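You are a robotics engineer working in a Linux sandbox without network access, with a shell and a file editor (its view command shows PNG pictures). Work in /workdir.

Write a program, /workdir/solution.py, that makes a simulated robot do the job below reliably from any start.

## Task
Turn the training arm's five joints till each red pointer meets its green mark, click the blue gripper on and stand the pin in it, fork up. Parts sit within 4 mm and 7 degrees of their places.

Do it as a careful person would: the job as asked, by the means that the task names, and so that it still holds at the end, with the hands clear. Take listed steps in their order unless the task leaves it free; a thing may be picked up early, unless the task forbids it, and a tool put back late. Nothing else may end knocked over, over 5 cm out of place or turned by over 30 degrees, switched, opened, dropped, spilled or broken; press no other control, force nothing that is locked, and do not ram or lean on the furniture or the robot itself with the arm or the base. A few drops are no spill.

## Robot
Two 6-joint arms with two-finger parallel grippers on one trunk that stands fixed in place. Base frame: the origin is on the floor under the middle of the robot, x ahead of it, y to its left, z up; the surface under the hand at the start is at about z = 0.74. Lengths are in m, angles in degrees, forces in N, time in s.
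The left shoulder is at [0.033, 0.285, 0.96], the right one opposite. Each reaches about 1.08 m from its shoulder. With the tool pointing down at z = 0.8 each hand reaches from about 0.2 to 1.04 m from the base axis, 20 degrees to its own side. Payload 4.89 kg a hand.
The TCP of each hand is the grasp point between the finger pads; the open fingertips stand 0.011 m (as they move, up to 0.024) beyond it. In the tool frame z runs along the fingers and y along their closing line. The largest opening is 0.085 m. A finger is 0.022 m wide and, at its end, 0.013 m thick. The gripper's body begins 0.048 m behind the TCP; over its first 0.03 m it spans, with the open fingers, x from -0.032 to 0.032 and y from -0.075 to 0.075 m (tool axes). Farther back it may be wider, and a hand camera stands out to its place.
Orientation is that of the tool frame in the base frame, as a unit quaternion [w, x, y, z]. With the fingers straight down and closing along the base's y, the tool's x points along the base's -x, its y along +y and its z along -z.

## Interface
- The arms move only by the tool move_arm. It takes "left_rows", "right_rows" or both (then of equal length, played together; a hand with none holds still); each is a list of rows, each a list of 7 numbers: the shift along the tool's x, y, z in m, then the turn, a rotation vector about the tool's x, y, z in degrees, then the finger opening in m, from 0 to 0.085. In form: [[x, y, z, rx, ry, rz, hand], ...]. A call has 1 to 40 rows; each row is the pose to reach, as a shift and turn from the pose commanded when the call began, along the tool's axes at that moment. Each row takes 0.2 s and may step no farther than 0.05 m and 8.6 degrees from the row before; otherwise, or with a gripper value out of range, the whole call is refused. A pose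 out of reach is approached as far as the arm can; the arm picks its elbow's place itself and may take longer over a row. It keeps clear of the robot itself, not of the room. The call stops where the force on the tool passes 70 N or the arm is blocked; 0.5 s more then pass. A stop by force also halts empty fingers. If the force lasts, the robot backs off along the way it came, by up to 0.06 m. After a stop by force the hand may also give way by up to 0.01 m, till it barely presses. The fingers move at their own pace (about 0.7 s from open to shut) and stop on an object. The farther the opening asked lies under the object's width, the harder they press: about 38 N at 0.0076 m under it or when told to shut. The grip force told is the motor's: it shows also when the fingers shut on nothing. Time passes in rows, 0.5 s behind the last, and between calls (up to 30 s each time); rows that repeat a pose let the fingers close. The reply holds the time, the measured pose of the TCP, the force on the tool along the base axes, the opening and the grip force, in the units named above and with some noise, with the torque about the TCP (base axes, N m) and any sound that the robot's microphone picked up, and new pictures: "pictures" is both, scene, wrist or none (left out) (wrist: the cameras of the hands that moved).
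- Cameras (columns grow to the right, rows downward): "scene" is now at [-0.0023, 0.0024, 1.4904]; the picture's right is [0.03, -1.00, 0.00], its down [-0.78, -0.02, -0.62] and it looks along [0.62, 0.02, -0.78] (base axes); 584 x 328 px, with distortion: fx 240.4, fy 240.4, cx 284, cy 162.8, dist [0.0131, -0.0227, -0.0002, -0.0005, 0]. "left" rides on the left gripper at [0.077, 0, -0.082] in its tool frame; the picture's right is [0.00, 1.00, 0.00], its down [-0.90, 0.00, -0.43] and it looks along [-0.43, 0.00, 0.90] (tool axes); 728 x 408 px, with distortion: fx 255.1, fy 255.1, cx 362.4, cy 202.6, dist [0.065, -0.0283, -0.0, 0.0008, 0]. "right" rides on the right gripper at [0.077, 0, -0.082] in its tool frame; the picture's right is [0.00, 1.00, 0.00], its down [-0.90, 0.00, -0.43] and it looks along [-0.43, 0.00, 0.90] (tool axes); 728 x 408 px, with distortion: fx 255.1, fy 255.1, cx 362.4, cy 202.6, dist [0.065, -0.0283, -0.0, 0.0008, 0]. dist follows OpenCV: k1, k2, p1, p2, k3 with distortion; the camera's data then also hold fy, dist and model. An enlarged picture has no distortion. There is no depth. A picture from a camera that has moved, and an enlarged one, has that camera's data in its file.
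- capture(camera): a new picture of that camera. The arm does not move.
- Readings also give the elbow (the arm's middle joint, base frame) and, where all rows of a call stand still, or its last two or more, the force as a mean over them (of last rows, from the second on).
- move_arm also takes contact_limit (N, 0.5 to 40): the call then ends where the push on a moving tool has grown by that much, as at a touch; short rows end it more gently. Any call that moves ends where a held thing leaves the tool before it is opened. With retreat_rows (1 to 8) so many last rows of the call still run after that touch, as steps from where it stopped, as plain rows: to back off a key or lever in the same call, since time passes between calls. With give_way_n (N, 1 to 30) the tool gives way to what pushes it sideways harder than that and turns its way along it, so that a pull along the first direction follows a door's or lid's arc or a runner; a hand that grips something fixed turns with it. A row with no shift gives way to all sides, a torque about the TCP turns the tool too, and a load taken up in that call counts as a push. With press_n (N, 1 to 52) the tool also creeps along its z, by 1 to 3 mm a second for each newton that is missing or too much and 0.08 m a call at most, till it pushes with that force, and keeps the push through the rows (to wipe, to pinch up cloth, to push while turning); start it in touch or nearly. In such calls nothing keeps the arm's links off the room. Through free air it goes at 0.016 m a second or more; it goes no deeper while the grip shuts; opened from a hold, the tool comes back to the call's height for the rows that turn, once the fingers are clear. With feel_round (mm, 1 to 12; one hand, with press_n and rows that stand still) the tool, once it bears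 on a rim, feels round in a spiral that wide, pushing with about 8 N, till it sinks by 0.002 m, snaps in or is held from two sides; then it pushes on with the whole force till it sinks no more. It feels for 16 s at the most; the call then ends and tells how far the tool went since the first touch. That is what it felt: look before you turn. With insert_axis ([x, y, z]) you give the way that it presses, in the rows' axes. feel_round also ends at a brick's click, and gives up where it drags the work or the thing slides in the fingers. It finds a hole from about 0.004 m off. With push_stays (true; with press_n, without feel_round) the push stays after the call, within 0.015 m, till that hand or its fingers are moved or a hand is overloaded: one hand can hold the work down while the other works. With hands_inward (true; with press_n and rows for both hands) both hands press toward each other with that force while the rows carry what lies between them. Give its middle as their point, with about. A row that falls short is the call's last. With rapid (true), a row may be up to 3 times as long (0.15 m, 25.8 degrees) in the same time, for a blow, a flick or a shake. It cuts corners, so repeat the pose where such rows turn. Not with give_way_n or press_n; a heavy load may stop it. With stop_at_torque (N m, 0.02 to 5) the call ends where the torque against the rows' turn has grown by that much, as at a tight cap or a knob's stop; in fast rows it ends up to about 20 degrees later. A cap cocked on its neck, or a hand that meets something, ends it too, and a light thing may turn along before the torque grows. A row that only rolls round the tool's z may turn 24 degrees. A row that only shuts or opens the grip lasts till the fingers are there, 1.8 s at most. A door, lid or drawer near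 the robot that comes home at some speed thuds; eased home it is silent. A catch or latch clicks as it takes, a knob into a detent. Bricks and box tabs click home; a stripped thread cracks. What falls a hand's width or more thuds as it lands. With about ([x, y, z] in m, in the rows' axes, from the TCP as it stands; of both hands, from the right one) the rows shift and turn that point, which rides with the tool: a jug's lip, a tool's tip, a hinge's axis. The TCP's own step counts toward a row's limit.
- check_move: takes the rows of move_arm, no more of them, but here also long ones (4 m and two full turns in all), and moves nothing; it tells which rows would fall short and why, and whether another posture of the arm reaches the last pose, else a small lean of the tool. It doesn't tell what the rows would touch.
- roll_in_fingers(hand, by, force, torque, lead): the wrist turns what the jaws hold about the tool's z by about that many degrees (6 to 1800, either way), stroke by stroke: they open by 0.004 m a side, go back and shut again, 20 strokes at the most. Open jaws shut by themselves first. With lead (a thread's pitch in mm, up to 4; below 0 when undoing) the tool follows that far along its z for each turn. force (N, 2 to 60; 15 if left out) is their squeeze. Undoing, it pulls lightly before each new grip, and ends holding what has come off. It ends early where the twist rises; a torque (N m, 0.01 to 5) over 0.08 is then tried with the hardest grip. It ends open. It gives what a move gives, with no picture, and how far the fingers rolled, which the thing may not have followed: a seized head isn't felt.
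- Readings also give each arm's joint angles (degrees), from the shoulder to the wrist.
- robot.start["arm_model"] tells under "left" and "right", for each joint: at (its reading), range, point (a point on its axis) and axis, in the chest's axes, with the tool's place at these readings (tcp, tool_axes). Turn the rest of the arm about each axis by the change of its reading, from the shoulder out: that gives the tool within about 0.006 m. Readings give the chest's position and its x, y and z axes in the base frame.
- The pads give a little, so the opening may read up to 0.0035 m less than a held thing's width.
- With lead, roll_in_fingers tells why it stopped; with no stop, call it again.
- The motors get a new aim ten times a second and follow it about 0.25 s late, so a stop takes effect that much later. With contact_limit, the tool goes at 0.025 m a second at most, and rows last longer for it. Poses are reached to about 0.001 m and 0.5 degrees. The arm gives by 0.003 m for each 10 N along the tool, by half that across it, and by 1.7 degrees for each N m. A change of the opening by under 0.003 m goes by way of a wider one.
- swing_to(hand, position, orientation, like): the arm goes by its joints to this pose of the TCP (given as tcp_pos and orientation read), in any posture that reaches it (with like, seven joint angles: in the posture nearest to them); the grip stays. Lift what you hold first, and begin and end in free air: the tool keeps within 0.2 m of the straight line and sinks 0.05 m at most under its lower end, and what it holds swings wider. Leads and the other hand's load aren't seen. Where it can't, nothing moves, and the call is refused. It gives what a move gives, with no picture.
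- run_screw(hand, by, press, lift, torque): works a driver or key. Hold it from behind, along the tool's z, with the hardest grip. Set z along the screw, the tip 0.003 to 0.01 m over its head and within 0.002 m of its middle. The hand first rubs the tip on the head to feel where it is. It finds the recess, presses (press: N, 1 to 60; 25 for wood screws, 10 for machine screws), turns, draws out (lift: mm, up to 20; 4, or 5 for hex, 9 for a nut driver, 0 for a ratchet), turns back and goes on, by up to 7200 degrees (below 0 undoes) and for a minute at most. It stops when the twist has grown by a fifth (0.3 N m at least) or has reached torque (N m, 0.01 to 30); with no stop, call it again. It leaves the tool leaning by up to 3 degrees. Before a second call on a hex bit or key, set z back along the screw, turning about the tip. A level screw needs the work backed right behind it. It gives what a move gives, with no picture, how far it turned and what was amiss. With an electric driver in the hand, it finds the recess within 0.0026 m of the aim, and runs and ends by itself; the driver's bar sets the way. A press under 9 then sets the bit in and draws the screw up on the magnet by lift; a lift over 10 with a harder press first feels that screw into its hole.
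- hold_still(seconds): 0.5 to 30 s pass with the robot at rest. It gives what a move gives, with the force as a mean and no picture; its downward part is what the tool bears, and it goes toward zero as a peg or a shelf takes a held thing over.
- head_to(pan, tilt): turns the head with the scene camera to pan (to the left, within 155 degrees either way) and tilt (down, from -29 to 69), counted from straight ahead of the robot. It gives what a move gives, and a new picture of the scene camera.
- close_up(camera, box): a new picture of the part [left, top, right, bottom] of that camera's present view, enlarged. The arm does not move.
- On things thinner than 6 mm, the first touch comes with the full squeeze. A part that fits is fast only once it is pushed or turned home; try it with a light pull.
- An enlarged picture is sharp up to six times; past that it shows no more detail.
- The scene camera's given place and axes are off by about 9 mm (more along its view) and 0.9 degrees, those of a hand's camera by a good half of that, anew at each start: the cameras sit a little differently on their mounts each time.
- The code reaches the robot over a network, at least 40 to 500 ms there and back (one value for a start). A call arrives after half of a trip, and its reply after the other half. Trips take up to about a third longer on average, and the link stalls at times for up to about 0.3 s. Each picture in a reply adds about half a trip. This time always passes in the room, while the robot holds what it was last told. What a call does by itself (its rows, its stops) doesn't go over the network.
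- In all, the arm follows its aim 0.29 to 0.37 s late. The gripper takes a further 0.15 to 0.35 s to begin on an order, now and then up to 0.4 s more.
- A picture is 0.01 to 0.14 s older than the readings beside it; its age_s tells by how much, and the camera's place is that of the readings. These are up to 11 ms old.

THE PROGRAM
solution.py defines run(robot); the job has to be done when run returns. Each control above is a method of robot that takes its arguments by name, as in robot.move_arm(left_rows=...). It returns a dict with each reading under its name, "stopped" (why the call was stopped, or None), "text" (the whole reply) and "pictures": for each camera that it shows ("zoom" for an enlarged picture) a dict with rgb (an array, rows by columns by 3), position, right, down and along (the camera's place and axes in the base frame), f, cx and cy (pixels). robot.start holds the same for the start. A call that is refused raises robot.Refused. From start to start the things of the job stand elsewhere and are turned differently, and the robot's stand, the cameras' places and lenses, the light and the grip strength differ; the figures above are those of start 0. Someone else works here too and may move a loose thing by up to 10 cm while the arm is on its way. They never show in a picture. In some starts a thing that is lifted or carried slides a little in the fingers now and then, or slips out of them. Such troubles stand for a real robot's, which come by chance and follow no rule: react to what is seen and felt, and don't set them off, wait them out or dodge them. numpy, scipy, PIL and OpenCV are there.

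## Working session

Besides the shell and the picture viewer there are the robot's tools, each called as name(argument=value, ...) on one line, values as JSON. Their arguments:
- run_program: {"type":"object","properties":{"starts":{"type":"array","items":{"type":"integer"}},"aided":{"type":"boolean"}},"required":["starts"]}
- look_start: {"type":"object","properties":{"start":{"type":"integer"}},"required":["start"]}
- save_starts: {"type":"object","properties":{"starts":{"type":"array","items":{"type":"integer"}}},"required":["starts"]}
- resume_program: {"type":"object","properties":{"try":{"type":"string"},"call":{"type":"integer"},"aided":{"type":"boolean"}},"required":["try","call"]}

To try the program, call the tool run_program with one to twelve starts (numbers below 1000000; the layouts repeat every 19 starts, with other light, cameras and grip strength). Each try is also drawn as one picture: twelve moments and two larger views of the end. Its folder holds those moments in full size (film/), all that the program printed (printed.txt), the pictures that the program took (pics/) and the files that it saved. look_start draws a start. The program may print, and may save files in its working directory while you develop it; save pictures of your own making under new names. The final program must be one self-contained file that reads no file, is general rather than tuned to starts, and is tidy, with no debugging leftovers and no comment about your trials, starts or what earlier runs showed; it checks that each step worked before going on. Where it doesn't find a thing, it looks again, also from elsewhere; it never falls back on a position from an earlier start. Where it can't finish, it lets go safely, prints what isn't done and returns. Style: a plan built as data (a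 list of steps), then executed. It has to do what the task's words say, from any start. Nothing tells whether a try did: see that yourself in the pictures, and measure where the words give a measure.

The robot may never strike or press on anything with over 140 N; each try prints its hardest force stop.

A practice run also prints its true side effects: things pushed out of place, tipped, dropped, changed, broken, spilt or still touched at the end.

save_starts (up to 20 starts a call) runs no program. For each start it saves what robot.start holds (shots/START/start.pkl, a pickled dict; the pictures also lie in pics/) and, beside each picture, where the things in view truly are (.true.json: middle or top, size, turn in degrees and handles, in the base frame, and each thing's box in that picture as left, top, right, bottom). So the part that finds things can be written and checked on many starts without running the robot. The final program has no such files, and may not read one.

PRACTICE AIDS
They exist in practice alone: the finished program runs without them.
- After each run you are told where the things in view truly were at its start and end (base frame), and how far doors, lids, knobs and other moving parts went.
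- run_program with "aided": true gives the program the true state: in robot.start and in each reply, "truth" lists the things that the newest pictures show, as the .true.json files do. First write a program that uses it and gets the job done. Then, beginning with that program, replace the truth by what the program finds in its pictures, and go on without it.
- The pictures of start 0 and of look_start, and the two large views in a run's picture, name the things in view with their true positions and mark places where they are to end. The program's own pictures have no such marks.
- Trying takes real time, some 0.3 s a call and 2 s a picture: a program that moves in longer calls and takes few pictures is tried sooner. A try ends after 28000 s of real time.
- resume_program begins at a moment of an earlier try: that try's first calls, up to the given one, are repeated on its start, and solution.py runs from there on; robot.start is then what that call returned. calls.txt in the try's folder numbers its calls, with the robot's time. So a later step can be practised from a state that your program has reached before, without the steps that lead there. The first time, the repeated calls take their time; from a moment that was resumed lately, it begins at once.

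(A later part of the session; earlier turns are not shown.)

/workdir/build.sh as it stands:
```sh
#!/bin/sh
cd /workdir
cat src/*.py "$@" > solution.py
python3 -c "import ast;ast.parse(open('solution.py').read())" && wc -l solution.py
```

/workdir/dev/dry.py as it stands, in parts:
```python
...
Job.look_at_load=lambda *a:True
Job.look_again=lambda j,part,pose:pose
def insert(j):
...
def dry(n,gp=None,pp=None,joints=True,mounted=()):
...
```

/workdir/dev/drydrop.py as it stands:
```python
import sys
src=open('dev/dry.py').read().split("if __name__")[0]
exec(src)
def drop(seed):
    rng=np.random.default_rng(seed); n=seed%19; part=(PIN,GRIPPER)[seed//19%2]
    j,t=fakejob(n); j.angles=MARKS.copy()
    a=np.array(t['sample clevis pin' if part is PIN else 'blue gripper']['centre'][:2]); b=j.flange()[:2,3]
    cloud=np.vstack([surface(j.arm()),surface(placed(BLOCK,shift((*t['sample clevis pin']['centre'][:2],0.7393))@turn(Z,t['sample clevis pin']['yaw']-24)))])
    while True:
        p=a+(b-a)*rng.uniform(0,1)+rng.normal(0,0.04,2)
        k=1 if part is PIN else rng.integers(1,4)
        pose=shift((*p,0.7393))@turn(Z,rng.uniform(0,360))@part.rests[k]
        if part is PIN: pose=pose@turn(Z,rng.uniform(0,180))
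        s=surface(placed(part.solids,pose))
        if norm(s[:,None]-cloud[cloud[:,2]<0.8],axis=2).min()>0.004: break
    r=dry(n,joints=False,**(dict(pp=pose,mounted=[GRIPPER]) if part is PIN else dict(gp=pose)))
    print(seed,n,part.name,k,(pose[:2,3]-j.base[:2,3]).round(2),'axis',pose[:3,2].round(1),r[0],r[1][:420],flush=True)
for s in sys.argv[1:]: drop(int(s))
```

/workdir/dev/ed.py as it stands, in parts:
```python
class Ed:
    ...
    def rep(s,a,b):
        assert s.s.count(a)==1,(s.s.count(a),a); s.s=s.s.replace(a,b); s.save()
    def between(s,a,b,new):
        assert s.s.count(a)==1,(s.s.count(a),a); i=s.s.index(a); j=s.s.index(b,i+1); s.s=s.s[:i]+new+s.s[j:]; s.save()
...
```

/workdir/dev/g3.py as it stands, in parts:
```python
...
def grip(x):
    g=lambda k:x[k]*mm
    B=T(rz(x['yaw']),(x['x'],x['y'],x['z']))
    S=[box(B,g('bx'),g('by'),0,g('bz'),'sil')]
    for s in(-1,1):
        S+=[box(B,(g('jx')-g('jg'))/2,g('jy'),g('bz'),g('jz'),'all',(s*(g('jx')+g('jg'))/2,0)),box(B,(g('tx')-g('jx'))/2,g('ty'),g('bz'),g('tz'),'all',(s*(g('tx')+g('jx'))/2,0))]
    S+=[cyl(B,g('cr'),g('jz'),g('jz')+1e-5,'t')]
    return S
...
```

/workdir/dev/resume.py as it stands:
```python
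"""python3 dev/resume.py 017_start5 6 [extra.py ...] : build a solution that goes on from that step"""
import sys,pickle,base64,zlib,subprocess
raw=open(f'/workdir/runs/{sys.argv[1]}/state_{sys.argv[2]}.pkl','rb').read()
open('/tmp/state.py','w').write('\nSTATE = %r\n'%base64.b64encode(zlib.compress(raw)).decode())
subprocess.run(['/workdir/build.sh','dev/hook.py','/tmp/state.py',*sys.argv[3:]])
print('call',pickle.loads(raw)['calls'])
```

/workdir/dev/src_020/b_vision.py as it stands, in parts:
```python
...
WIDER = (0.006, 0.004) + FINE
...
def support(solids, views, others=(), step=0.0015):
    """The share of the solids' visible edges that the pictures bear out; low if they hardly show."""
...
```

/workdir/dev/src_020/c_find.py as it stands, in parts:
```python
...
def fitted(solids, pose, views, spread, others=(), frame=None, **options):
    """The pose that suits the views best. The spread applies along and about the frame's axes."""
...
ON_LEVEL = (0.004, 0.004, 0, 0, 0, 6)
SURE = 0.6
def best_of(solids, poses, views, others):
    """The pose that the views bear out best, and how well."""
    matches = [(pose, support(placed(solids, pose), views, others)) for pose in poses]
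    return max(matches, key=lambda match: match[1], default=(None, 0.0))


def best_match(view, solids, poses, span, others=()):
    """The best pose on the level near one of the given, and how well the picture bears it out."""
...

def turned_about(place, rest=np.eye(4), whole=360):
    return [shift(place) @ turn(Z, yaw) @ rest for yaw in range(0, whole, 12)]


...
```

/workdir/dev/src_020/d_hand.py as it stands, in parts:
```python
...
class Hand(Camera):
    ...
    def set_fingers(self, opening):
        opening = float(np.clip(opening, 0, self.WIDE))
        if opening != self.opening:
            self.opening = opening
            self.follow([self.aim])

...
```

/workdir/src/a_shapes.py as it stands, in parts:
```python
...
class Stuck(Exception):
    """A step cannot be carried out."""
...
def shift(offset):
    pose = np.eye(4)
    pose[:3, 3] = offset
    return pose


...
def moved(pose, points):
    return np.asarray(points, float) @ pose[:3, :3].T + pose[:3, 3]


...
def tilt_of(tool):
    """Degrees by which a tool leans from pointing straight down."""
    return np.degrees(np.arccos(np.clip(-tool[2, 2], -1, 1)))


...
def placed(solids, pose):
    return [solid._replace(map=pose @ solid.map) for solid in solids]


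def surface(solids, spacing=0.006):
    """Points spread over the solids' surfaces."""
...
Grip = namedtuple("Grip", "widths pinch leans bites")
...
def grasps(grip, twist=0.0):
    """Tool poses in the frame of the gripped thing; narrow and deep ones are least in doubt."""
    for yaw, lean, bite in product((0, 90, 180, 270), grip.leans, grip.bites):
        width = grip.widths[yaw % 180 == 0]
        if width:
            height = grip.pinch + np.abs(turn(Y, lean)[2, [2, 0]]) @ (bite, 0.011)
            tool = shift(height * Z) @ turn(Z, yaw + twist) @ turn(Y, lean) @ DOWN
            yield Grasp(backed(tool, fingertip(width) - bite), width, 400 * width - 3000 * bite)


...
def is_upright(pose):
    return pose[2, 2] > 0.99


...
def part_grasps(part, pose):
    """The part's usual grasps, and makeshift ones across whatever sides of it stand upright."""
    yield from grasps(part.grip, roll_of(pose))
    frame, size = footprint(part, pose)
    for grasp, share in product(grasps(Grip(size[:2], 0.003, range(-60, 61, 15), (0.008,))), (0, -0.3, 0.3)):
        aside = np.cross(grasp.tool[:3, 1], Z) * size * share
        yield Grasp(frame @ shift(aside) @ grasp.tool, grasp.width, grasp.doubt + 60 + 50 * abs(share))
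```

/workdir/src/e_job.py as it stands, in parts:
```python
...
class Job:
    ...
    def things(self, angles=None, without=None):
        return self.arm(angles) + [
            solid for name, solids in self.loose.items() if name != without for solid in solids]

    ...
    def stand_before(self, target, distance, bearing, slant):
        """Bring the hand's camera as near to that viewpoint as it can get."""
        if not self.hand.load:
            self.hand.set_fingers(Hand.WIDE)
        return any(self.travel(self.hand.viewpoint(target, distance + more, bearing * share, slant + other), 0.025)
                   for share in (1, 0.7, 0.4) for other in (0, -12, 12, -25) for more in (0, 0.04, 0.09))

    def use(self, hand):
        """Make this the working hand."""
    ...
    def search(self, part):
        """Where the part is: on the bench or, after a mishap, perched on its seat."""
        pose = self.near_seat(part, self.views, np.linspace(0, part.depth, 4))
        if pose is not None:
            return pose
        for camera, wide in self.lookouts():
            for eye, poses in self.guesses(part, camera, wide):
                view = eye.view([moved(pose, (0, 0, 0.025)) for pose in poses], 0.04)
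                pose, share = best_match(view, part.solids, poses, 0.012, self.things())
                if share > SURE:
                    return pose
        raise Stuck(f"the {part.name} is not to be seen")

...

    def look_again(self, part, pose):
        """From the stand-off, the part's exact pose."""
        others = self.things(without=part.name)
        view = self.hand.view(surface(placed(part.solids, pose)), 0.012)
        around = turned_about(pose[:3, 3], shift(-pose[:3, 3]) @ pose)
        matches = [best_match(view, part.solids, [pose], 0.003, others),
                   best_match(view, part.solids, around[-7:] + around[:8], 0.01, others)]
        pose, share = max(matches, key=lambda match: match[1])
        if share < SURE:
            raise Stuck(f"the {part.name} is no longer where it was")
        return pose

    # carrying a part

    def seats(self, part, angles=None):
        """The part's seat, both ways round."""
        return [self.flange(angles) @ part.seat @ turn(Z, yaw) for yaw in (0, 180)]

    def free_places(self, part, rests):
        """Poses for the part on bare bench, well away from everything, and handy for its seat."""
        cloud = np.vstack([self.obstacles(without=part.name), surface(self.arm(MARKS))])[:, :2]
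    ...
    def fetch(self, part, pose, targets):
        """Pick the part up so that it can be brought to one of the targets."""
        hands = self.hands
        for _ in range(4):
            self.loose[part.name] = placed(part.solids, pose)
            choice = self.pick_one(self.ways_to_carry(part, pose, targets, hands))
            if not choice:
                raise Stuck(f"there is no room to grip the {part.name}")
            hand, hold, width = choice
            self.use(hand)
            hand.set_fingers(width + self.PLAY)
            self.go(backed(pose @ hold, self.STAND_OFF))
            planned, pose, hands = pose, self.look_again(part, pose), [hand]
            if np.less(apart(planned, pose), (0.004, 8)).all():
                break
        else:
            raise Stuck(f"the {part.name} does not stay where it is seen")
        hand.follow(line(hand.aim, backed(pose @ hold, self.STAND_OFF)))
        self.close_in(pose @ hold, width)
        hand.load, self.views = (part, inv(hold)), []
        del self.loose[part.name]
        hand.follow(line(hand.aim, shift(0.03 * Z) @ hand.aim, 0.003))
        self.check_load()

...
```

```bash
cd /workdir && sed -i 's/^exec(src)$/exec(src)\nMOST_SETBACKS=1/' dev/drydrop.py && export OMP_NUM_THREADS=1 && (seq 0 56 | timeout 3000 xargs -P 2 -n 1 python3 dev/drydrop.py > /tmp/drop.txt 2>&1 &) ; sleep 570; cut -c1-200 /tmp/drop.txt
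```

```text
Traceback (most recent call last):
  File "/workdir/dev/drydrop.py", line 19, in <module>
    for s in sys.argv[1:]: drop(int(s))
                           ~~~~^^^^^^^^
  File "/workdir/dev/drydrop.py", line 17, in drop
    r=dry(n,joints=False,**(dict(pp=pose,mounted=[GRIPPER]) if part is PIN else dict(gp=pose)))
  File "<string>", line 54, in dry
  File "<string>", line 1545, in execute
  File "<string>", line 1480, in mount
  File "<string>", line 1368, in within_reach
  File "<string>", line 1299, in ways_to_carry
  File "<string>", line 280, in part_grasps
  File "<string>", line 247, in grasps
ValueError: The truth value of an array with more than one element is ambiguous. Use a.any() or a.all()
Traceback (most recent call last):
  File "/workdir/dev/drydrop.py", line 19, in <module>
    for s in sys.argv[1:]: drop(int(s))
                           ~~~~^^^^^^^^
  File "/workdir/dev/drydrop.py", line 17, in drop
    r=dry(n,joints=False,**(dict(pp=pose,mounted=[GRIPPER]) if part is PIN else dict(gp=pose)))
  File "<string>", line 54, in dry
  File "<string>", line 1545, in execute
  File "<string>", line 1480, in mount
  File "<string>", line 1368, in within_reach
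  File "<string>", line 1299, in ways_to_carry
  File "<string>", line 280, in part_grasps
  File "<string>", line 247, in grasps
ValueError: The truth value of an array with more than one element is ambiguous. Use a.any() or a.all()
Traceback (most recent call last):
  File "/workdir/dev/drydrop.py", line 19, in <module>
    for s in sys.argv[1:]: drop(int(s))
                           ~~~~^^^^^^^^
  File "/workdir/dev/drydrop.py", line 17, in drop
    r=dry(n,joints=False,**(dict(pp=pose,mounted=[GRIPPER]) if part is PIN else dict(gp=pose)))
  File "<string>", line 54, in dry
  File "<string>", line 1545, in execute
  File "<string>", line 1480, in mount
  File "<string>", line 1368, in within_reach
  File "<string>", line 1299, in ways_to_carry
  File "<string>", line 280, in part_grasps
  File "<string>", line 247, in grasps
ValueError: The truth value of an array with more than one element is ambiguous. Use a.any() or a.all()
Traceback (most recent call last):
  File "/workdir/dev/drydrop.py", line 19, in <module>
    for s in sys.argv[1:]: drop(int(s))
                           ~~~~^^^^^^^^
  File "/workdir/dev/drydrop.py", line 17, in drop
    r=dry(n,joints=False,**(dict(pp=pose,mounted=[GRIPPER]) if part is PIN else dict(gp=pose)))
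  File "<string>", line 54, in dry
  File "<string>", line 1545, in execute
  File "<string>", line 1480, in mount
  File "<string>", line 1368, in within_reach
  File "<string>", line 1299, in ways_to_carry
  File "<string>", line 280, in part_grasps
  File "<string>", line 247, in grasps
ValueError: The truth value of an array with more than one element is ambiguous. Use a.any() or a.all()
Traceback (most recent call last):
  File "/workdir/dev/drydrop.py", line 19, in <module>
    for s in sys.argv[1:]: drop(int(s))
                           ~~~~^^^^^^^^
  File "/workdir/dev/drydrop.py", line 17, in drop
    r=dry(n,joints=False,**(dict(pp=pose,mounted=[GRIPPER]) if part is PIN else dict(gp=pose)))
  File "<string>", line 54, in dry
  File "<string>", line 1545, in execute
  File "<string>", line 1480, in mount
  File "<string>", line 1368, in within_reach
  File "<string>", line 1299, in ways_to_carry
  File "<string>", line 280, in part_grasps
  File "<string>", line 247, in grasps
ValueError: The truth value of an array with more than one element is ambiguous. Use a.any() or a.all()
Traceback (most recent call last):
  File "/workdir/dev/drydrop.py", line 19, in <module>
    for s in sys.argv[1:]: drop(int(s))
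                           ~~~~^^^^^^^^
  File "/workdir/dev/drydrop.py", line 17, in drop
    r=dry(n,joints=False,**(dict(pp=pose,mounted=[GRIPPER]) if part is PIN else dict(gp=pose)))
  File "<string>", line 54, in dry
  File "<string>", line 1545, in execute
  File "<string>", line 1480, in mount
  File "<string>", line 1368, in within_reach
  File "<string>", line 1299, in ways_to_carry
  File "<string>", line 280, in part_grasps
  File "<string>", line 247, in grasps
ValueError: The truth value of an array with more than one element is ambiguous. Use a.any() or a.all()
Traceback (most recent call last):
  File "/workdir/dev/drydrop.py", line 19, in <module>
    for s in sys.argv[1:]: drop(int(s))
                           ~~~~^^^^^^^^
  File "/workdir/dev/drydrop.py", line 17, in drop
    r=dry(n,joints=False,**(dict(pp=pose,mounted=[GRIPPER]) if part is PIN else dict(gp=pose)))
  File "<string>", line 54, in dry
  File "<string>", line 1545, in execute
  File "<string>", line 1480, in mount
  File "<string>", line 1368, in within_reach
  File "<string>", line 1299, in ways_to_carry
  File "<string>", line 280, in part_grasps
  File "<string>", line 247, in grasps
ValueError: The truth value of an array with more than one element is ambiguous. Use a.any() or a.all()
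Traceback (most recent call last):
  File "/workdir/dev/drydrop.py", line 19, in <module>
    for s in sys.argv[1:]: drop(int(s))
                           ~~~~^^^^^^^^
  File "/workdir/dev/drydrop.py", line 17, in drop
    r=dry(n,joints=False,**(dict(pp=pose,mounted=[GRIPPER]) if part is PIN else dict(gp=pose)))
  File "<string>", line 54, in dry
  File "<string>", line 1545, in execute
  File "<string>", line 1480, in mount
  File "<string>", line 1368, in within_reach
  File "<string>", line 1299, in ways_to_carry
  File "<string>", line 280, in part_grasps
  File "<string>", line 247, in grasps
ValueError: The truth value of an array with more than one element is ambiguous. Use a.any() or a.all()
Traceback (most recent call last):
  File "/workdir/dev/drydrop.py", line 19, in <module>
    for s in sys.argv[1:]: drop(int(s))
                           ~~~~^^^^^^^^
  File "/workdir/dev/drydrop.py", line 17, in drop
    r=dry(n,joints=False,**(dict(pp=pose,mounted=[GRIPPER]) if part is PIN else dict(gp=pose)))
  File "<string>", line 54, in dry
  File "<string>", line 1545, in execute
  File "<string>", line 1480, in mount
  File "<string>", line 1368, in within_reach
  File "<string>", line 1299, in ways_to_carry
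  File "<string>", line 280, in part_grasps
  File "<string>", line 247, in grasps
ValueError: The truth value of an array with more than one element is ambiguous. Use a.any() or a.all()
Traceback (most recent call last):
  File "/workdir/dev/drydrop.py", line 19, in <module>
    for s in sys.argv[1:]: drop(int(s))
                           ~~~~^^^^^^^^
  File "/workdir/dev/drydrop.py", line 17, in drop
    r=dry(n,joints=False,**(dict(pp=pose,mounted=[GRIPPER]) if part is PIN else dict(gp=pose)))
  File "<string>", line 54, in dry
  File "<string>", line 1545, in execute
  File "<string>", line 1480, in mount
  File "<string>", line 1368, in within_reach
  File "<string>", line 1299, in ways_to_carry
  File "<string>", line 280, in part_grasps
  File "<string>", line 247, in grasps
ValueError: The truth value of an array with more than one element is ambiguous. Use a.any() or a.all()
Traceback (most recent call last):
  File "/workdir/dev/drydrop.py", line 19, in <module>
    for s in sys.argv[1:]: drop(int(s))
                           ~~~~^^^^^^^^
  File "/workdir/dev/drydrop.py", line 17, in drop
    r=dry(n,joints=False,**(dict(pp=pose,mounted=[GRIPPER]) if part is PIN else dict(gp=pose)))
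  File "<string>", line 54, in dry
  File "<string>", line 1545, in execute
  File "<string>", line 1480, in mount
  File "<string>", line 1368, in within_reach
  File "<string>", line 1299, in ways_to_carry
  File "<string>", line 280, in part_grasps
  File "<string>", line 247, in grasps
ValueError: The truth value of an array with more than one element is ambiguous. Use a.any() or a.all()
Traceback (most recent call last):
  File "/workdir/dev/drydrop.py", line 19, in <module>
    for s in sys.argv[1:]: drop(int(s))
                           ~~~~^^^^^^^^
  File "/workdir/dev/drydrop.py", line 17, in drop
    r=dry(n,joints=False,**(dict(pp=pose,mounted=[GRIPPER]) if part is PIN else dict(gp=pose)))
  File "<string>", line 54, in dry
  File "<string>", line 1545, in execute
  File "<string>", line 1480, in mount
  File "<string>", line 1368, in within_reach
  File "<string>", line 1299, in ways_to_carry
  File "<string>", line 280, in part_grasps
  File "<string>", line 247, in grasps
ValueError: The truth value of an array with more than one element is ambiguous. Use a.any() or a.all()
Traceback (most recent call last):
  File "/workdir/dev/drydrop.py", line 19, in <module>
    for s in sys.argv[1:]: drop(int(s))
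                           ~~~~^^^^^^^^
  File "/workdir/dev/drydrop.py", line 17, in drop
    r=dry(n,joints=False,**(dict(pp=pose,mounted=[GRIPPER]) if part is PIN else dict(gp=pose)))
  File "<string>", line 54, in dry
  File "<string>", line 1545, in execute
  File "<string>", line 1480, in mount
  File "<string>", line 1368, in within_reach
  File "<string>", line 1299, in ways_to_carry
  File "<string>", line 280, in part_grasps
  File "<string>", line 247, in grasps
ValueError: The truth value of an array with more than one element is ambiguous. Use a.any() or a.all()
Traceback (most recent call last):
  File "/workdir/dev/drydrop.py", line 19, in <module>
    for s in sys.argv[1:]: drop(int(s))
                           ~~~~^^^^^^^^
  File "/workdir/dev/drydrop.py", line 17, in drop
    r=dry(n,joints=False,**(dict(pp=pose,mounted=[GRIPPER]) if part is PIN else dict(gp=pose)))
  File "<string>", line 54, in dry
  File "<string>", line 1545, in execute
  File "<string>", line 1480, in mount
  File "<string>", line 1368, in within_reach
  File "<string>", line 1299, in ways_to_carry
  File "<string>", line 280, in part_grasps
  File "<string>", line 247, in grasps
ValueError: The truth value of an array with more than one element is ambiguous. Use a.any() or a.all()
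Traceback (most recent call last):
  File "/workdir/dev/drydrop.py", line 19, in <module>
    for s in sys.argv[1:]: drop(int(s))
                           ~~~~^^^^^^^^
  File "/workdir/dev/drydrop.py", line 17, in drop
    r=dry(n,joints=False,**(dict(pp=pose,mounted=[GRIPPER]) if part is PIN else dict(gp=pose)))
  File "<string>", line 54, in dry
  File "<string>", line 1545, in execute
  File "<string>", line 1480, in mount
  File "<string>", line 1368, in within_reach
  File "<string>", line 1299, in ways_to_carry
  File "<string>", line 280, in part_grasps
  File "<string>", line 247, in grasps
ValueError: The truth value of an array with more than one element is ambiguous. Use a.any() or a.all()
Traceback (most recent call last):
  File "/workdir/dev/drydrop.py", line 19, in <module>
    for s in sys.argv[1:]: drop(int(s))
                           ~~~~^^^^^^^^
  File "/workdir/dev/drydrop.py", line 17, in drop
    r=dry(n,joints=False,**(dict(pp=pose,mounted=[GRIPPER]) if part is PIN else dict(gp=pose)))
  File "<string>", line 54, in dry
  File "<string>", line 1545, in execute
  File "<string>", line 1480, in mount
  File "<string>", line 1368, in within_reach
  File "<string>", line 1299, in ways_to_carry
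  File "<string>", line 280, in part_grasps
  File "<string>", line 247, in grasps
ValueError: The truth value of an array with more than one element is ambiguous. Use a.any() or a.all()
Traceback (most recent call last):
  File "/workdir/dev/drydrop.py", line 19, in <module>
    for s in sys.argv[1:]: drop(int(s))
                           ~~~~^^^^^^^^
  File "/workdir/dev/drydrop.py", line 17, in drop
    r=dry(n,joints=False,**(dict(pp=pose,mounted=[GRIPPER]) if part is PIN else dict(gp=pose)))
  File "<string>", line 54, in dry
  File "<string>", line 1545, in execute
  File "<string>", line 1480, in mount
  File "<string>", line 1368, in within_reach
  File "<string>", line 1299, in ways_to_carry
  File "<string>", line 280, in part_grasps
  File "<string>", line 247, in grasps
ValueError: The truth value of an array with more than one element is ambiguous. Use a.any() or a.all()
Traceback (most recent call last):
  File "/workdir/dev/drydrop.py", line 19, in <module>
    for s in sys.argv[1:]: drop(int(s))
                           ~~~~^^^^^^^^
  File "/workdir/dev/drydrop.py", line 17, in drop
    r=dry(n,joints=False,**(dict(pp=pose,mounted=[GRIPPER]) if part is PIN else dict(gp=pose)))
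  File "<string>", line 54, in dry
  File "<string>", line 1545, in execute
  File "<string>", line 1480, in mount
  File "<string>", line 1368, in within_reach
  File "<string>", line 1299, in ways_to_carry
  File "<string>", line 280, in part_grasps
  File "<string>", line 247, in grasps
ValueError: The truth value of an array with more than one element is ambiguous. Use a.any() or a.all()
Traceback (most recent call last):
  File "/workdir/dev/drydrop.py", line 19, in <module>
    for s in sys.argv[1:]: drop(int(s))
                           ~~~~^^^^^^^^
  File "/workdir/dev/drydrop.py", line 17, in drop
    r=dry(n,joints=False,**(dict(pp=pose,mounted=[GRIPPER]) if part is PIN else dict(gp=pose)))
  File "<string>", line 54, in dry
  File "<string>", line 1545, in execute
  File "<string>", line 1480, in mount
  File "<string>", line 1368, in within_reach
  File "<string>", line 1299, in ways_to_carry
  File "<string>", line 280, in part_grasps
  File "<string>", line 247, in grasps
ValueError: The truth value of an array with more than one element is ambiguous. Use a.any() or a.all()
Traceback (most recent call last):
  File "/workdir/dev/drydrop.py", line 19, in <module>
    for s in sys.argv[1:]: drop(int(s))
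                           ~~~~^^^^^^^^
  File "/workdir/dev/drydrop.py", line 17, in drop
    r=dry(n,joints=False,**(dict(pp=pose,mounted=[GRIPPER]) if part is PIN else dict(gp=pose)))
  File "<string>", line 54, in dry
  File "<string>", line 1545, in execute
  File "<string>", line 1480, in mount
  File "<string>", line 1368, in within_reach
  File "<string>", line 1299, in ways_to_carry
  File "<string>", line 280, in part_grasps
  File "<string>", line 247, in grasps
ValueError: The truth value of an array with more than one element is ambiguous. Use a.any() or a.all()
Traceback (most recent call last):
  File "/workdir/dev/drydrop.py", line 19, in <module>
    for s in sys.argv[1:]: drop(int(s))
                           ~~~~^^^^^^^^
  File "/workdir/dev/drydrop.py", line 17, in drop
    r=dry(n,joints=False,**(dict(pp=pose,mounted=[GRIPPER]) if part is PIN else dict(gp=pose)))
  File "<string>", line 54, in dry
  File "<string>", line 1545, in execute
  File "<string>", line 1480, in mount
  File "<string>", line 1368, in within_reach
  File "<string>", line 1299, in ways_to_carry
  File "<string>", line 280, in part_grasps
  File "<string>", line 247, in grasps
ValueError: The truth value of an array with more than one element is ambiguous. Use a.any() or a.all()
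Traceback (most recent call last):
  File "/workdir/dev/drydrop.py", line 19, in <module>
< truncated lines 297-504 >
...all()
Traceback (most recent call last):
  File "/workdir/dev/drydrop.py", line 19, in <module>
    for s in sys.argv[1:]: drop(int(s))
                           ~~~~^^^^^^^^
  File "/workdir/dev/drydrop.py", line 17, in drop
    r=dry(n,joints=False,**(dict(pp=pose,mounted=[GRIPPER]) if part is PIN else dict(gp=pose)))
  File "<string>", line 54, in dry
  File "<string>", line 1545, in execute
  File "<string>", line 1480, in mount
  File "<string>", line 1368, in within_reach
  File "<string>", line 1299, in ways_to_carry
  File "<string>", line 280, in part_grasps
  File "<string>", line 247, in grasps
ValueError: The truth value of an array with more than one element is ambiguous. Use a.any() or a.all()
Traceback (most recent call last):
  File "/workdir/dev/drydrop.py", line 19, in <module>
    for s in sys.argv[1:]: drop(int(s))
                           ~~~~^^^^^^^^
  File "/workdir/dev/drydrop.py", line 17, in drop
    r=dry(n,joints=False,**(dict(pp=pose,mounted=[GRIPPER]) if part is PIN else dict(gp=pose)))
  File "<string>", line 54, in dry
  File "<string>", line 1545, in execute
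  File "<string>", line 1480, in mount
  File "<string>", line 1368, in within_reach
  File "<string>", line 1299, in ways_to_carry
  File "<string>", line 280, in part_grasps
  File "<string>", line 247, in grasps
ValueError: The truth value of an array with more than one element is ambiguous. Use a.any() or a.all()
Traceback (most recent call last):
  File "/workdir/dev/drydrop.py", line 19, in <module>
    for s in sys.argv[1:]: drop(int(s))
                           ~~~~^^^^^^^^
  File "/workdir/dev/drydrop.py", line 17, in drop
    r=dry(n,joints=False,**(dict(pp=pose,mounted=[GRIPPER]) if part is PIN else dict(gp=pose)))
  File "<string>", line 54, in dry
  File "<string>", line 1545, in execute
  File "<string>", line 1480, in mount
  File "<string>", line 1368, in within_reach
  File "<string>", line 1299, in ways_to_carry
  File "<string>", line 280, in part_grasps
  File "<string>", line 247, in grasps
ValueError: The truth value of an array with more than one element is ambiguous. Use a.any() or a.all()
Traceback (most recent call last):
  File "/workdir/dev/drydrop.py", line 19, in <module>
    for s in sys.argv[1:]: drop(int(s))
                           ~~~~^^^^^^^^
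  File "/workdir/dev/drydrop.py", line 17, in drop
    r=dry(n,joints=False,**(dict(pp=pose,mounted=[GRIPPER]) if part is PIN else dict(gp=pose)))
  File "<string>", line 54, in dry
  File "<string>", line 1545, in execute
  File "<string>", line 1480, in mount
  File "<string>", line 1368, in within_reach
  File "<string>", line 1299, in ways_to_carry
  File "<string>", line 280, in part_grasps
  File "<string>", line 247, in grasps
ValueError: The truth value of an array with more than one element is ambiguous. Use a.any() or a.all()
Traceback (most recent call last):
  File "/workdir/dev/drydrop.py", line 19, in <module>
    for s in sys.argv[1:]: drop(int(s))
                           ~~~~^^^^^^^^
  File "/workdir/dev/drydrop.py", line 17, in drop
    r=dry(n,joints=False,**(dict(pp=pose,mounted=[GRIPPER]) if part is PIN else dict(gp=pose)))
  File "<string>", line 54, in dry
  File "<string>", line 1545, in execute
  File "<string>", line 1480, in mount
  File "<string>", line 1368, in within_reach
  File "<string>", line 1299, in ways_to_carry
  File "<string>", line 280, in part_grasps
  File "<string>", line 247, in grasps
ValueError: The truth value of an array with more than one element is ambiguous. Use a.any() or a.all()
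Traceback (most recent call last):
  File "/workdir/dev/drydrop.py", line 19, in <module>
    for s in sys.argv[1:]: drop(int(s))
                           ~~~~^^^^^^^^
  File "/workdir/dev/drydrop.py", line 17, in drop
    r=dry(n,joints=False,**(dict(pp=pose,mounted=[GRIPPER]) if part is PIN else dict(gp=pose)))
  File "<string>", line 54, in dry
  File "<string>", line 1545, in execute
  File "<string>", line 1480, in mount
  File "<string>", line 1368, in within_reach
  File "<string>", line 1299, in ways_to_carry
  File "<string>", line 280, in part_grasps
  File "<string>", line 247, in grasps
ValueError: The truth value of an array with more than one element is ambiguous. Use a.any() or a.all()
Traceback (most recent call last):
  File "/workdir/dev/drydrop.py", line 19, in <module>
    for s in sys.argv[1:]: drop(int(s))
                           ~~~~^^^^^^^^
  File "/workdir/dev/drydrop.py", line 17, in drop
    r=dry(n,joints=False,**(dict(pp=pose,mounted=[GRIPPER]) if part is PIN else dict(gp=pose)))
  File "<string>", line 54, in dry
  File "<string>", line 1545, in execute
  File "<string>", line 1480, in mount
  File "<string>", line 1368, in within_reach
  File "<string>", line 1299, in ways_to_carry
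  File "<string>", line 280, in part_grasps
  File "<string>", line 247, in grasps
ValueError: The truth value of an array with more than one element is ambiguous. Use a.any() or a.all()
Traceback (most recent call last):
  File "/workdir/dev/drydrop.py", line 19, in <module>
    for s in sys.argv[1:]: drop(int(s))
                           ~~~~^^^^^^^^
  File "/workdir/dev/drydrop.py", line 17, in drop
    r=dry(n,joints=False,**(dict(pp=pose,mounted=[GRIPPER]) if part is PIN else dict(gp=pose)))
  File "<string>", line 54, in dry
  File "<string>", line 1545, in execute
  File "<string>", line 1480, in mount
  File "<string>", line 1368, in within_reach
  File "<string>", line 1299, in ways_to_carry
  File "<string>", line 280, in part_grasps
  File "<string>", line 247, in grasps
ValueError: The truth value of an array with more than one element is ambiguous. Use a.any() or a.all()
Traceback (most recent call last):
  File "/workdir/dev/drydrop.py", line 19, in <module>
    for s in sys.argv[1:]: drop(int(s))
                           ~~~~^^^^^^^^
  File "/workdir/dev/drydrop.py", line 17, in drop
    r=dry(n,joints=False,**(dict(pp=pose,mounted=[GRIPPER]) if part is PIN else dict(gp=pose)))
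  File "<string>", line 54, in dry
  File "<string>", line 1545, in execute
  File "<string>", line 1480, in mount
  File "<string>", line 1368, in within_reach
  File "<string>", line 1299, in ways_to_carry
  File "<string>", line 280, in part_grasps
  File "<string>", line 247, in grasps
ValueError: The truth value of an array with more than one element is ambiguous. Use a.any() or a.all()
Traceback (most recent call last):
  File "/workdir/dev/drydrop.py", line 19, in <module>
    for s in sys.argv[1:]: drop(int(s))
                           ~~~~^^^^^^^^
  File "/workdir/dev/drydrop.py", line 17, in drop
    r=dry(n,joints=False,**(dict(pp=pose,mounted=[GRIPPER]) if part is PIN else dict(gp=pose)))
  File "<string>", line 54, in dry
  File "<string>", line 1545, in execute
  File "<string>", line 1480, in mount
  File "<string>", line 1368, in within_reach
  File "<string>", line 1299, in ways_to_carry
  File "<string>", line 280, in part_grasps
  File "<string>", line 247, in grasps
ValueError: The truth value of an array with more than one element is ambiguous. Use a.any() or a.all()
Traceback (most recent call last):
  File "/workdir/dev/drydrop.py", line 19, in <module>
    for s in sys.argv[1:]: drop(int(s))
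                           ~~~~^^^^^^^^
  File "/workdir/dev/drydrop.py", line 17, in drop
    r=dry(n,joints=False,**(dict(pp=pose,mounted=[GRIPPER]) if part is PIN else dict(gp=pose)))
  File "<string>", line 54, in dry
  File "<string>", line 1545, in execute
  File "<string>", line 1480, in mount
  File "<string>", line 1368, in within_reach
  File "<string>", line 1299, in ways_to_carry
  File "<string>", line 280, in part_grasps
  File "<string>", line 247, in grasps
ValueError: The truth value of an array with more than one element is ambiguous. Use a.any() or a.all()
Traceback (most recent call last):
  File "/workdir/dev/drydrop.py", line 19, in <module>
    for s in sys.argv[1:]: drop(int(s))
                           ~~~~^^^^^^^^
  File "/workdir/dev/drydrop.py", line 17, in drop
    r=dry(n,joints=False,**(dict(pp=pose,mounted=[GRIPPER]) if part is PIN else dict(gp=pose)))
  File "<string>", line 54, in dry
  File "<string>", line 1545, in execute
  File "<string>", line 1480, in mount
  File "<string>", line 1368, in within_reach
  File "<string>", line 1299, in ways_to_carry
  File "<string>", line 280, in part_grasps
  File "<string>", line 247, in grasps
ValueError: The truth value of an array with more than one element is ambiguous. Use a.any() or a.all()
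Traceback (most recent call last):
  File "/workdir/dev/drydrop.py", line 19, in <module>
    for s in sys.argv[1:]: drop(int(s))
                           ~~~~^^^^^^^^
  File "/workdir/dev/drydrop.py", line 17, in drop
    r=dry(n,joints=False,**(dict(pp=pose,mounted=[GRIPPER]) if part is PIN else dict(gp=pose)))
  File "<string>", line 54, in dry
  File "<string>", line 1545, in execute
  File "<string>", line 1480, in mount
  File "<string>", line 1368, in within_reach
  File "<string>", line 1299, in ways_to_carry
  File "<string>", line 280, in part_grasps
  File "<string>", line 247, in grasps
ValueError: The truth value of an array with more than one element is ambiguous. Use a.any() or a.all()
Traceback (most recent call last):
  File "/workdir/dev/drydrop.py", line 19, in <module>
    for s in sys.argv[1:]: drop(int(s))
                           ~~~~^^^^^^^^
  File "/workdir/dev/drydrop.py", line 17, in drop
    r=dry(n,joints=False,**(dict(pp=pose,mounted=[GRIPPER]) if part is PIN else dict(gp=pose)))
  File "<string>", line 54, in dry
  File "<string>", line 1545, in execute
  File "<string>", line 1480, in mount
  File "<string>", line 1368, in within_reach
  File "<string>", line 1299, in ways_to_carry
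  File "<string>", line 280, in part_grasps
  File "<string>", line 247, in grasps
ValueError: The truth value of an array with more than one element is ambiguous. Use a.any() or a.all()
Traceback (most recent call last):
  File "/workdir/dev/drydrop.py", line 19, in <module>
    for s in sys.argv[1:]: drop(int(s))
                           ~~~~^^^^^^^^
  File "/workdir/dev/drydrop.py", line 17, in drop
    r=dry(n,joints=False,**(dict(pp=pose,mounted=[GRIPPER]) if part is PIN else dict(gp=pose)))
  File "<string>", line 54, in dry
  File "<string>", line 1545, in execute
  File "<string>", line 1480, in mount
  File "<string>", line 1368, in within_reach
  File "<string>", line 1299, in ways_to_carry
  File "<string>", line 280, in part_grasps
  File "<string>", line 247, in grasps
ValueError: The truth value of an array with more than one element is ambiguous. Use a.any() or a.all()
Traceback (most recent call last):
  File "/workdir/dev/drydrop.py", line 19, in <module>
    for s in sys.argv[1:]: drop(int(s))
                           ~~~~^^^^^^^^
  File "/workdir/dev/drydrop.py", line 17, in drop
    r=dry(n,joints=False,**(dict(pp=pose,mounted=[GRIPPER]) if part is PIN else dict(gp=pose)))
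  File "<string>", line 54, in dry
  File "<string>", line 1545, in execute
  File "<string>", line 1480, in mount
  File "<string>", line 1368, in within_reach
  File "<string>", line 1299, in ways_to_carry
  File "<string>", line 280, in part_grasps
  File "<string>", line 247, in grasps
ValueError: The truth value of an array with more than one element is ambiguous. Use a.any() or a.all()
Traceback (most recent call last):
  File "/workdir/dev/drydrop.py", line 19, in <module>
    for s in sys.argv[1:]: drop(int(s))
                           ~~~~^^^^^^^^
  File "/workdir/dev/drydrop.py", line 17, in drop
    r=dry(n,joints=False,**(dict(pp=pose,mounted=[GRIPPER]) if part is PIN else dict(gp=pose)))
  File "<string>", line 54, in dry
  File "<string>", line 1545, in execute
  File "<string>", line 1480, in mount
  File "<string>", line 1368, in within_reach
  File "<string>", line 1299, in ways_to_carry
  File "<string>", line 280, in part_grasps
  File "<string>", line 247, in grasps
ValueError: The truth value of an array with more than one element is ambiguous. Use a.any() or a.all()
Traceback (most recent call last):
  File "/workdir/dev/drydrop.py", line 19, in <module>
    for s in sys.argv[1:]: drop(int(s))
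                           ~~~~^^^^^^^^
  File "/workdir/dev/drydrop.py", line 17, in drop
    r=dry(n,joints=False,**(dict(pp=pose,mounted=[GRIPPER]) if part is PIN else dict(gp=pose)))
  File "<string>", line 54, in dry
  File "<string>", line 1545, in execute
  File "<string>", line 1480, in mount
  File "<string>", line 1368, in within_reach
  File "<string>", line 1299, in ways_to_carry
  File "<string>", line 280, in part_grasps
  File "<string>", line 247, in grasps
ValueError: The truth value of an array with more than one element is ambiguous. Use a.any() or a.all()
Traceback (most recent call last):
  File "/workdir/dev/drydrop.py", line 19, in <module>
    for s in sys.argv[1:]: drop(int(s))
                           ~~~~^^^^^^^^
  File "/workdir/dev/drydrop.py", line 17, in drop
    r=dry(n,joints=False,**(dict(pp=pose,mounted=[GRIPPER]) if part is PIN else dict(gp=pose)))
  File "<string>", line 54, in dry
  File "<string>", line 1545, in execute
  File "<string>", line 1480, in mount
  File "<string>", line 1368, in within_reach
  File "<string>", line 1299, in ways_to_carry
  File "<string>", line 280, in part_grasps
  File "<string>", line 247, in grasps
ValueError: The truth value of an array with more than one element is ambiguous. Use a.any() or a.all()
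Traceback (most recent call last):
  File "/workdir/dev/drydrop.py", line 19, in <module>
    for s in sys.argv[1:]: drop(int(s))
                           ~~~~^^^^^^^^
  File "/workdir/dev/drydrop.py", line 17, in drop
    r=dry(n,joints=False,**(dict(pp=pose,mounted=[GRIPPER]) if part is PIN else dict(gp=pose)))
  File "<string>", line 54, in dry
  File "<string>", line 1545, in execute
  File "<string>", line 1480, in mount
  File "<string>", line 1368, in within_reach
  File "<string>", line 1299, in ways_to_carry
  File "<string>", line 280, in part_grasps
  File "<string>", line 247, in grasps
ValueError: The truth value of an array with more than one element is ambiguous. Use a.any() or a.all()
Traceback (most recent call last):
  File "/workdir/dev/drydrop.py", line 19, in <module>
    for s in sys.argv[1:]: drop(int(s))
                           ~~~~^^^^^^^^
  File "/workdir/dev/drydrop.py", line 17, in drop
    r=dry(n,joints=False,**(dict(pp=pose,mounted=[GRIPPER]) if part is PIN else dict(gp=pose)))
  File "<string>", line 54, in dry
  File "<string>", line 1545, in execute
  File "<string>", line 1480, in mount
  File "<string>", line 1368, in within_reach
  File "<string>", line 1299, in ways_to_carry
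  File "<string>", line 280, in part_grasps
  File "<string>", line 247, in grasps
ValueError: The truth value of an array with more than one element is ambiguous. Use a.any() or a.all()
```

```bash
cd /workdir && pkill -f drydrop; python3 - <<'E'
exec(open('/workdir/dev/ed.py').read())
e=Ed('src/a_shapes.py')
e.rep("Grip(size[:2], 0.003,","Grip(size.tolist()[:2], 0.003,")
e.rep("        width = grip.widths[yaw % 180 == 0]\n","        width = grip.widths[1 - yaw // 90 % 2]\n")
e=Ed('src/c_find.py')
e.rep('''def turned_about(''','''def propped(part, pose, views, others):
    """The pose refitted in height and tilt too, as the part may rest on the edge of something."""
    middle = shift(moved(pose, part.size[2] / 2 * Z))
    for _ in range(2):
        pose = fitted(part.solids, pose, views, (0.002, 0.002, 0.004, 5, 5, 5), others, middle, reaches=WIDER)
    return pose


def turned_about(''')
e=Ed('src/e_job.py')
e.rep('''                pose, share = best_match(view, part.solids, poses, 0.012, self.things())
                if share > SURE:
''','''                pose, share = best_match(view, part.solids, poses, 0.012, others := self.things())
                if eye is self.hand and 0.25 < share < SURE:
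                    pose, share = best_of(part.solids, [propped(part, pose, [view], others)], [view], others)
                if share > SURE:
''')
e.between('''    def look_again(self, part, pose):''','''    # carrying a part''','''    def side_views(self, part, pose):
        cloud = surface(placed(part.solids, pose))
        return [self.hand.view(cloud, 0.012) for bearing in (-50, 50)
                if self.stand_before(cloud.mean(0), 0.19, bearing, 30)]

    def look_again(self, part, pose, side_views):
        """From the stand-off, the part's exact pose."""
        others = self.things(without=part.name)
        view = self.hand.view(surface(placed(part.solids, pose)), 0.012)
        around = turned_about(pose[:3, 3], shift(-pose[:3, 3]) @ pose)
        matches = [best_match(view, part.solids, [pose], 0.003, others),
                   best_match(view, part.solids, around[-7:] + around[:8], 0.01, others)]
        pose, share = max(matches, key=lambda match: match[1])
        views = side_views + [view]
        if side_views and share > 0.25:
            level = fitted(part.solids, pose, views, ON_LEVEL, others, reaches=WIDER)
            pose = level if is_upright(level) else propped(part, level, views, others)
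            share = max(share, support(placed(part.solids, pose), [view], others))
        if share < SURE:
            raise Stuck(f"the {part.name} is no longer where it was")
        return pose

''')
e.rep('''        hands = self.hands
        for _ in range(4):''','''        hands, side_views = self.hands, []
        for _ in range(4):''')
e.rep('''            self.use(hand)
            hand.set_fingers(width + self.PLAY)
''','''            self.use(hand)
            if not side_views and (tilt_of(pose @ hold) > 20 or not is_upright(pose)):
                side_views = self.side_views(part, pose)
            hand.set_fingers(width + self.PLAY)
''')
e.rep("self.look_again(part, pose), [hand]","self.look_again(part, pose, side_views), [hand]")
e=Ed('dev/dry.py')
e.rep("Job.look_again=lambda j,part,pose:pose","Job.look_again=lambda j,part,pose,v:pose")
E
export OMP_NUM_THREADS=1; timeout 200 python3 dev/drydrop.py 1 2>&1 | tail -3 | cut -c1-200 && (seq 0 56 | timeout 3000 xargs -P 2 -n 1 python3 dev/drydrop.py > /tmp/drop.txt 2>&1 &) ; sleep 500; grep -c . /tmp/drop.txt; grep "^[0-9]" /tmp/drop.txt | cut -c1-170 | head -30
```

```text
1 1 pin 1 [-0.09  0.2 ] axis [ 0.9 -0.3  0. ] True l30/18 >60| rows 319 8s
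14
1 1 pin 1 [-0.09  0.2 ] axis [ 0.9 -0.3  0. ] True l30/18 >60| rows 319 11s
0 0 pin 1 [-0.18  0.13] axis [1.  0.1 0. ] True l45/18 >45| rows 325 14s
2 2 pin 1 [-0.05  0.16] axis [0.8 0.5 0. ] True r30/18 >60| rows 261 6s
3 3 pin 1 [-0.13  0.2 ] axis [-0.9 -0.5  0. ] True r30/18 >60| rows 253 11s
4 4 pin 1 [-0.15  0.11] axis [0.9 0.5 0. ] True NOVIEW(0.27, 20, 8) l30/18 >60| rows 349 16s
5 5 pin 1 [-0.17  0.02] axis [-0.2  1.   0. ] True NOVIEW(0.19, 50, 30) l30/18 >60| rows 399 32s
7 7 pin 1 [-0.13  0.09] axis [0.2 1.  0. ] True r45/18 >45| rows 272 8s
8 8 pin 1 [-0.05  0.19] axis [ 0.2 -1.   0. ] True NOVIEW(0.27, 20, 8) l0/18 ASIDE[0.67 0.11]-0 l30/18 >60| rows 476 94s
6 6 pin 1 [-0.14  0.16] axis [ 0.6 -0.8  0. ] True r30/68 ASIDE[ 0.39 -0.35]0 r0/18 >90| rows 442 173s
9 9 pin 1 [-0.09  0.03] axis [ 0.2 -1.   0. ] False While trying to stand the pin in the gripper: there is no room to grip the pin. rows 178 106s
11 11 pin 1 [-0.14  0.06] axis [-1.   0.1  0. ] True NOVIEW(0.19, 50, 30) r15/18 >75| rows 275 25s
10 10 pin 1 [-0.16 -0.01] axis [0.6 0.8 0. ] True NOVIEW(0.19, -50, 30) l60/18 ASIDE[ 0.44 -0.35]-0 r30/18 >60| rows 528 138s
13 13 pin 1 [-0.24  0.08] axis [-0.1  1.   0. ] True r45/18 >45| rows 288 12s
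12 12 pin 1 [0.02 0.11] axis [-0.1  1.   0. ] True l15/68 ASIDE[0.46 0.13]0 l30/18 >60| rows 488 86s
```

```bash
cd /workdir && python3 dev/resume.py 020_start13 24
```

```text
1708 solution.py
call 339
```

resume_program(try="020_start13", call=339, aided=true)

```text
start 13: the program ran to its end; ended at 2296 s after 784 calls; force stops 0; side effects: none; picture: runs/021_start13/film.png
truly, at the start (base frame, m): sample clevis pin middle [0.441, 0.219, 0.778], turned -53.0 degrees; blue gripper middle [0.454, -0.159, 0.759], turned -91.0 degrees; leaflet middle [0.769, -0.246, 0.873], turned -92.0 degrees; training arm flange middle [0.617, 0.172, 0.854], turned to 90.0 degrees (shut 90.0, open 0.0); training arm wrist middle [0.59, 0.146, 0.875], turned to 120.0 degrees (shut 120.0, open 0.0); training arm forearm middle [0.577, 0.078, 0.908], turned to -60.0 degrees (shut -60.0, open 0.0); training arm upper link middle [0.547, -0.009, 0.888], turned to 60.0 degrees (shut 60.0, open 0.0); training arm turret middle [0.554, -0.059, 0.807], turned to -45.0 degrees (shut -45.0, open 0.0); black pin block middle [0.441, 0.219, 0.749], turned -77.0 degrees
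truly, at the end (base frame, m): sample clevis pin middle [0.881, 0.072, 0.749], turned -127.0 degrees; blue gripper middle [0.435, -0.016, 0.955], turned 91.0 degrees; gold cover disc middle [0.425, 0.65, 0.744], turned -90.0 degrees
truly, parts that move: training arm flange turns from 90 (shut) to 0 (open) degrees: 90 at the start, -0.5 to 90.2 on the way, 0.3 at the end; training arm wrist turns from 120 (shut) to 0 (open) degrees: 120 at the start, -0.1 to 120.1 on the way, 0.3 at the end; training arm forearm turns from -60 (shut) to 0 (open) degrees: -60 at the start, -60.4 to 0.5 on the way, 0.3 at the end; training arm upper link turns from 60 (shut) to 0 (open) degrees: 60 at the start, -0.1 to 60.2 on the way, -0 at the end; training arm turret turns from -45 (shut) to 0 (open) degrees: -45 at the start, -45 to 2.8 on the way, 0.1 at the end
While trying to stand the pin in the gripper: the pin is not to be seen.
While trying to stand the pin in the gripper: the pin is not to be seen.
While trying to stand the pin in the gripper: the pin is not to be seen.
While trying to stand the pin in the gripper: the pin is not to be seen.
While trying to stand the pin in the gripper: the pin is not to be seen.
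While trying to stand the pin in the gripper: the pin is not to be seen.
While trying to stand the pin in the gripper: the pin is not to be seen.
While trying to stand the pin in the gripper: the pin is not to be seen.
While trying to stand the pin in the gripper: the pin is not to be seen.
While trying to stand the pin in the gripper: the pin is not to be seen.
left ['stand the pin in the gripper']
```

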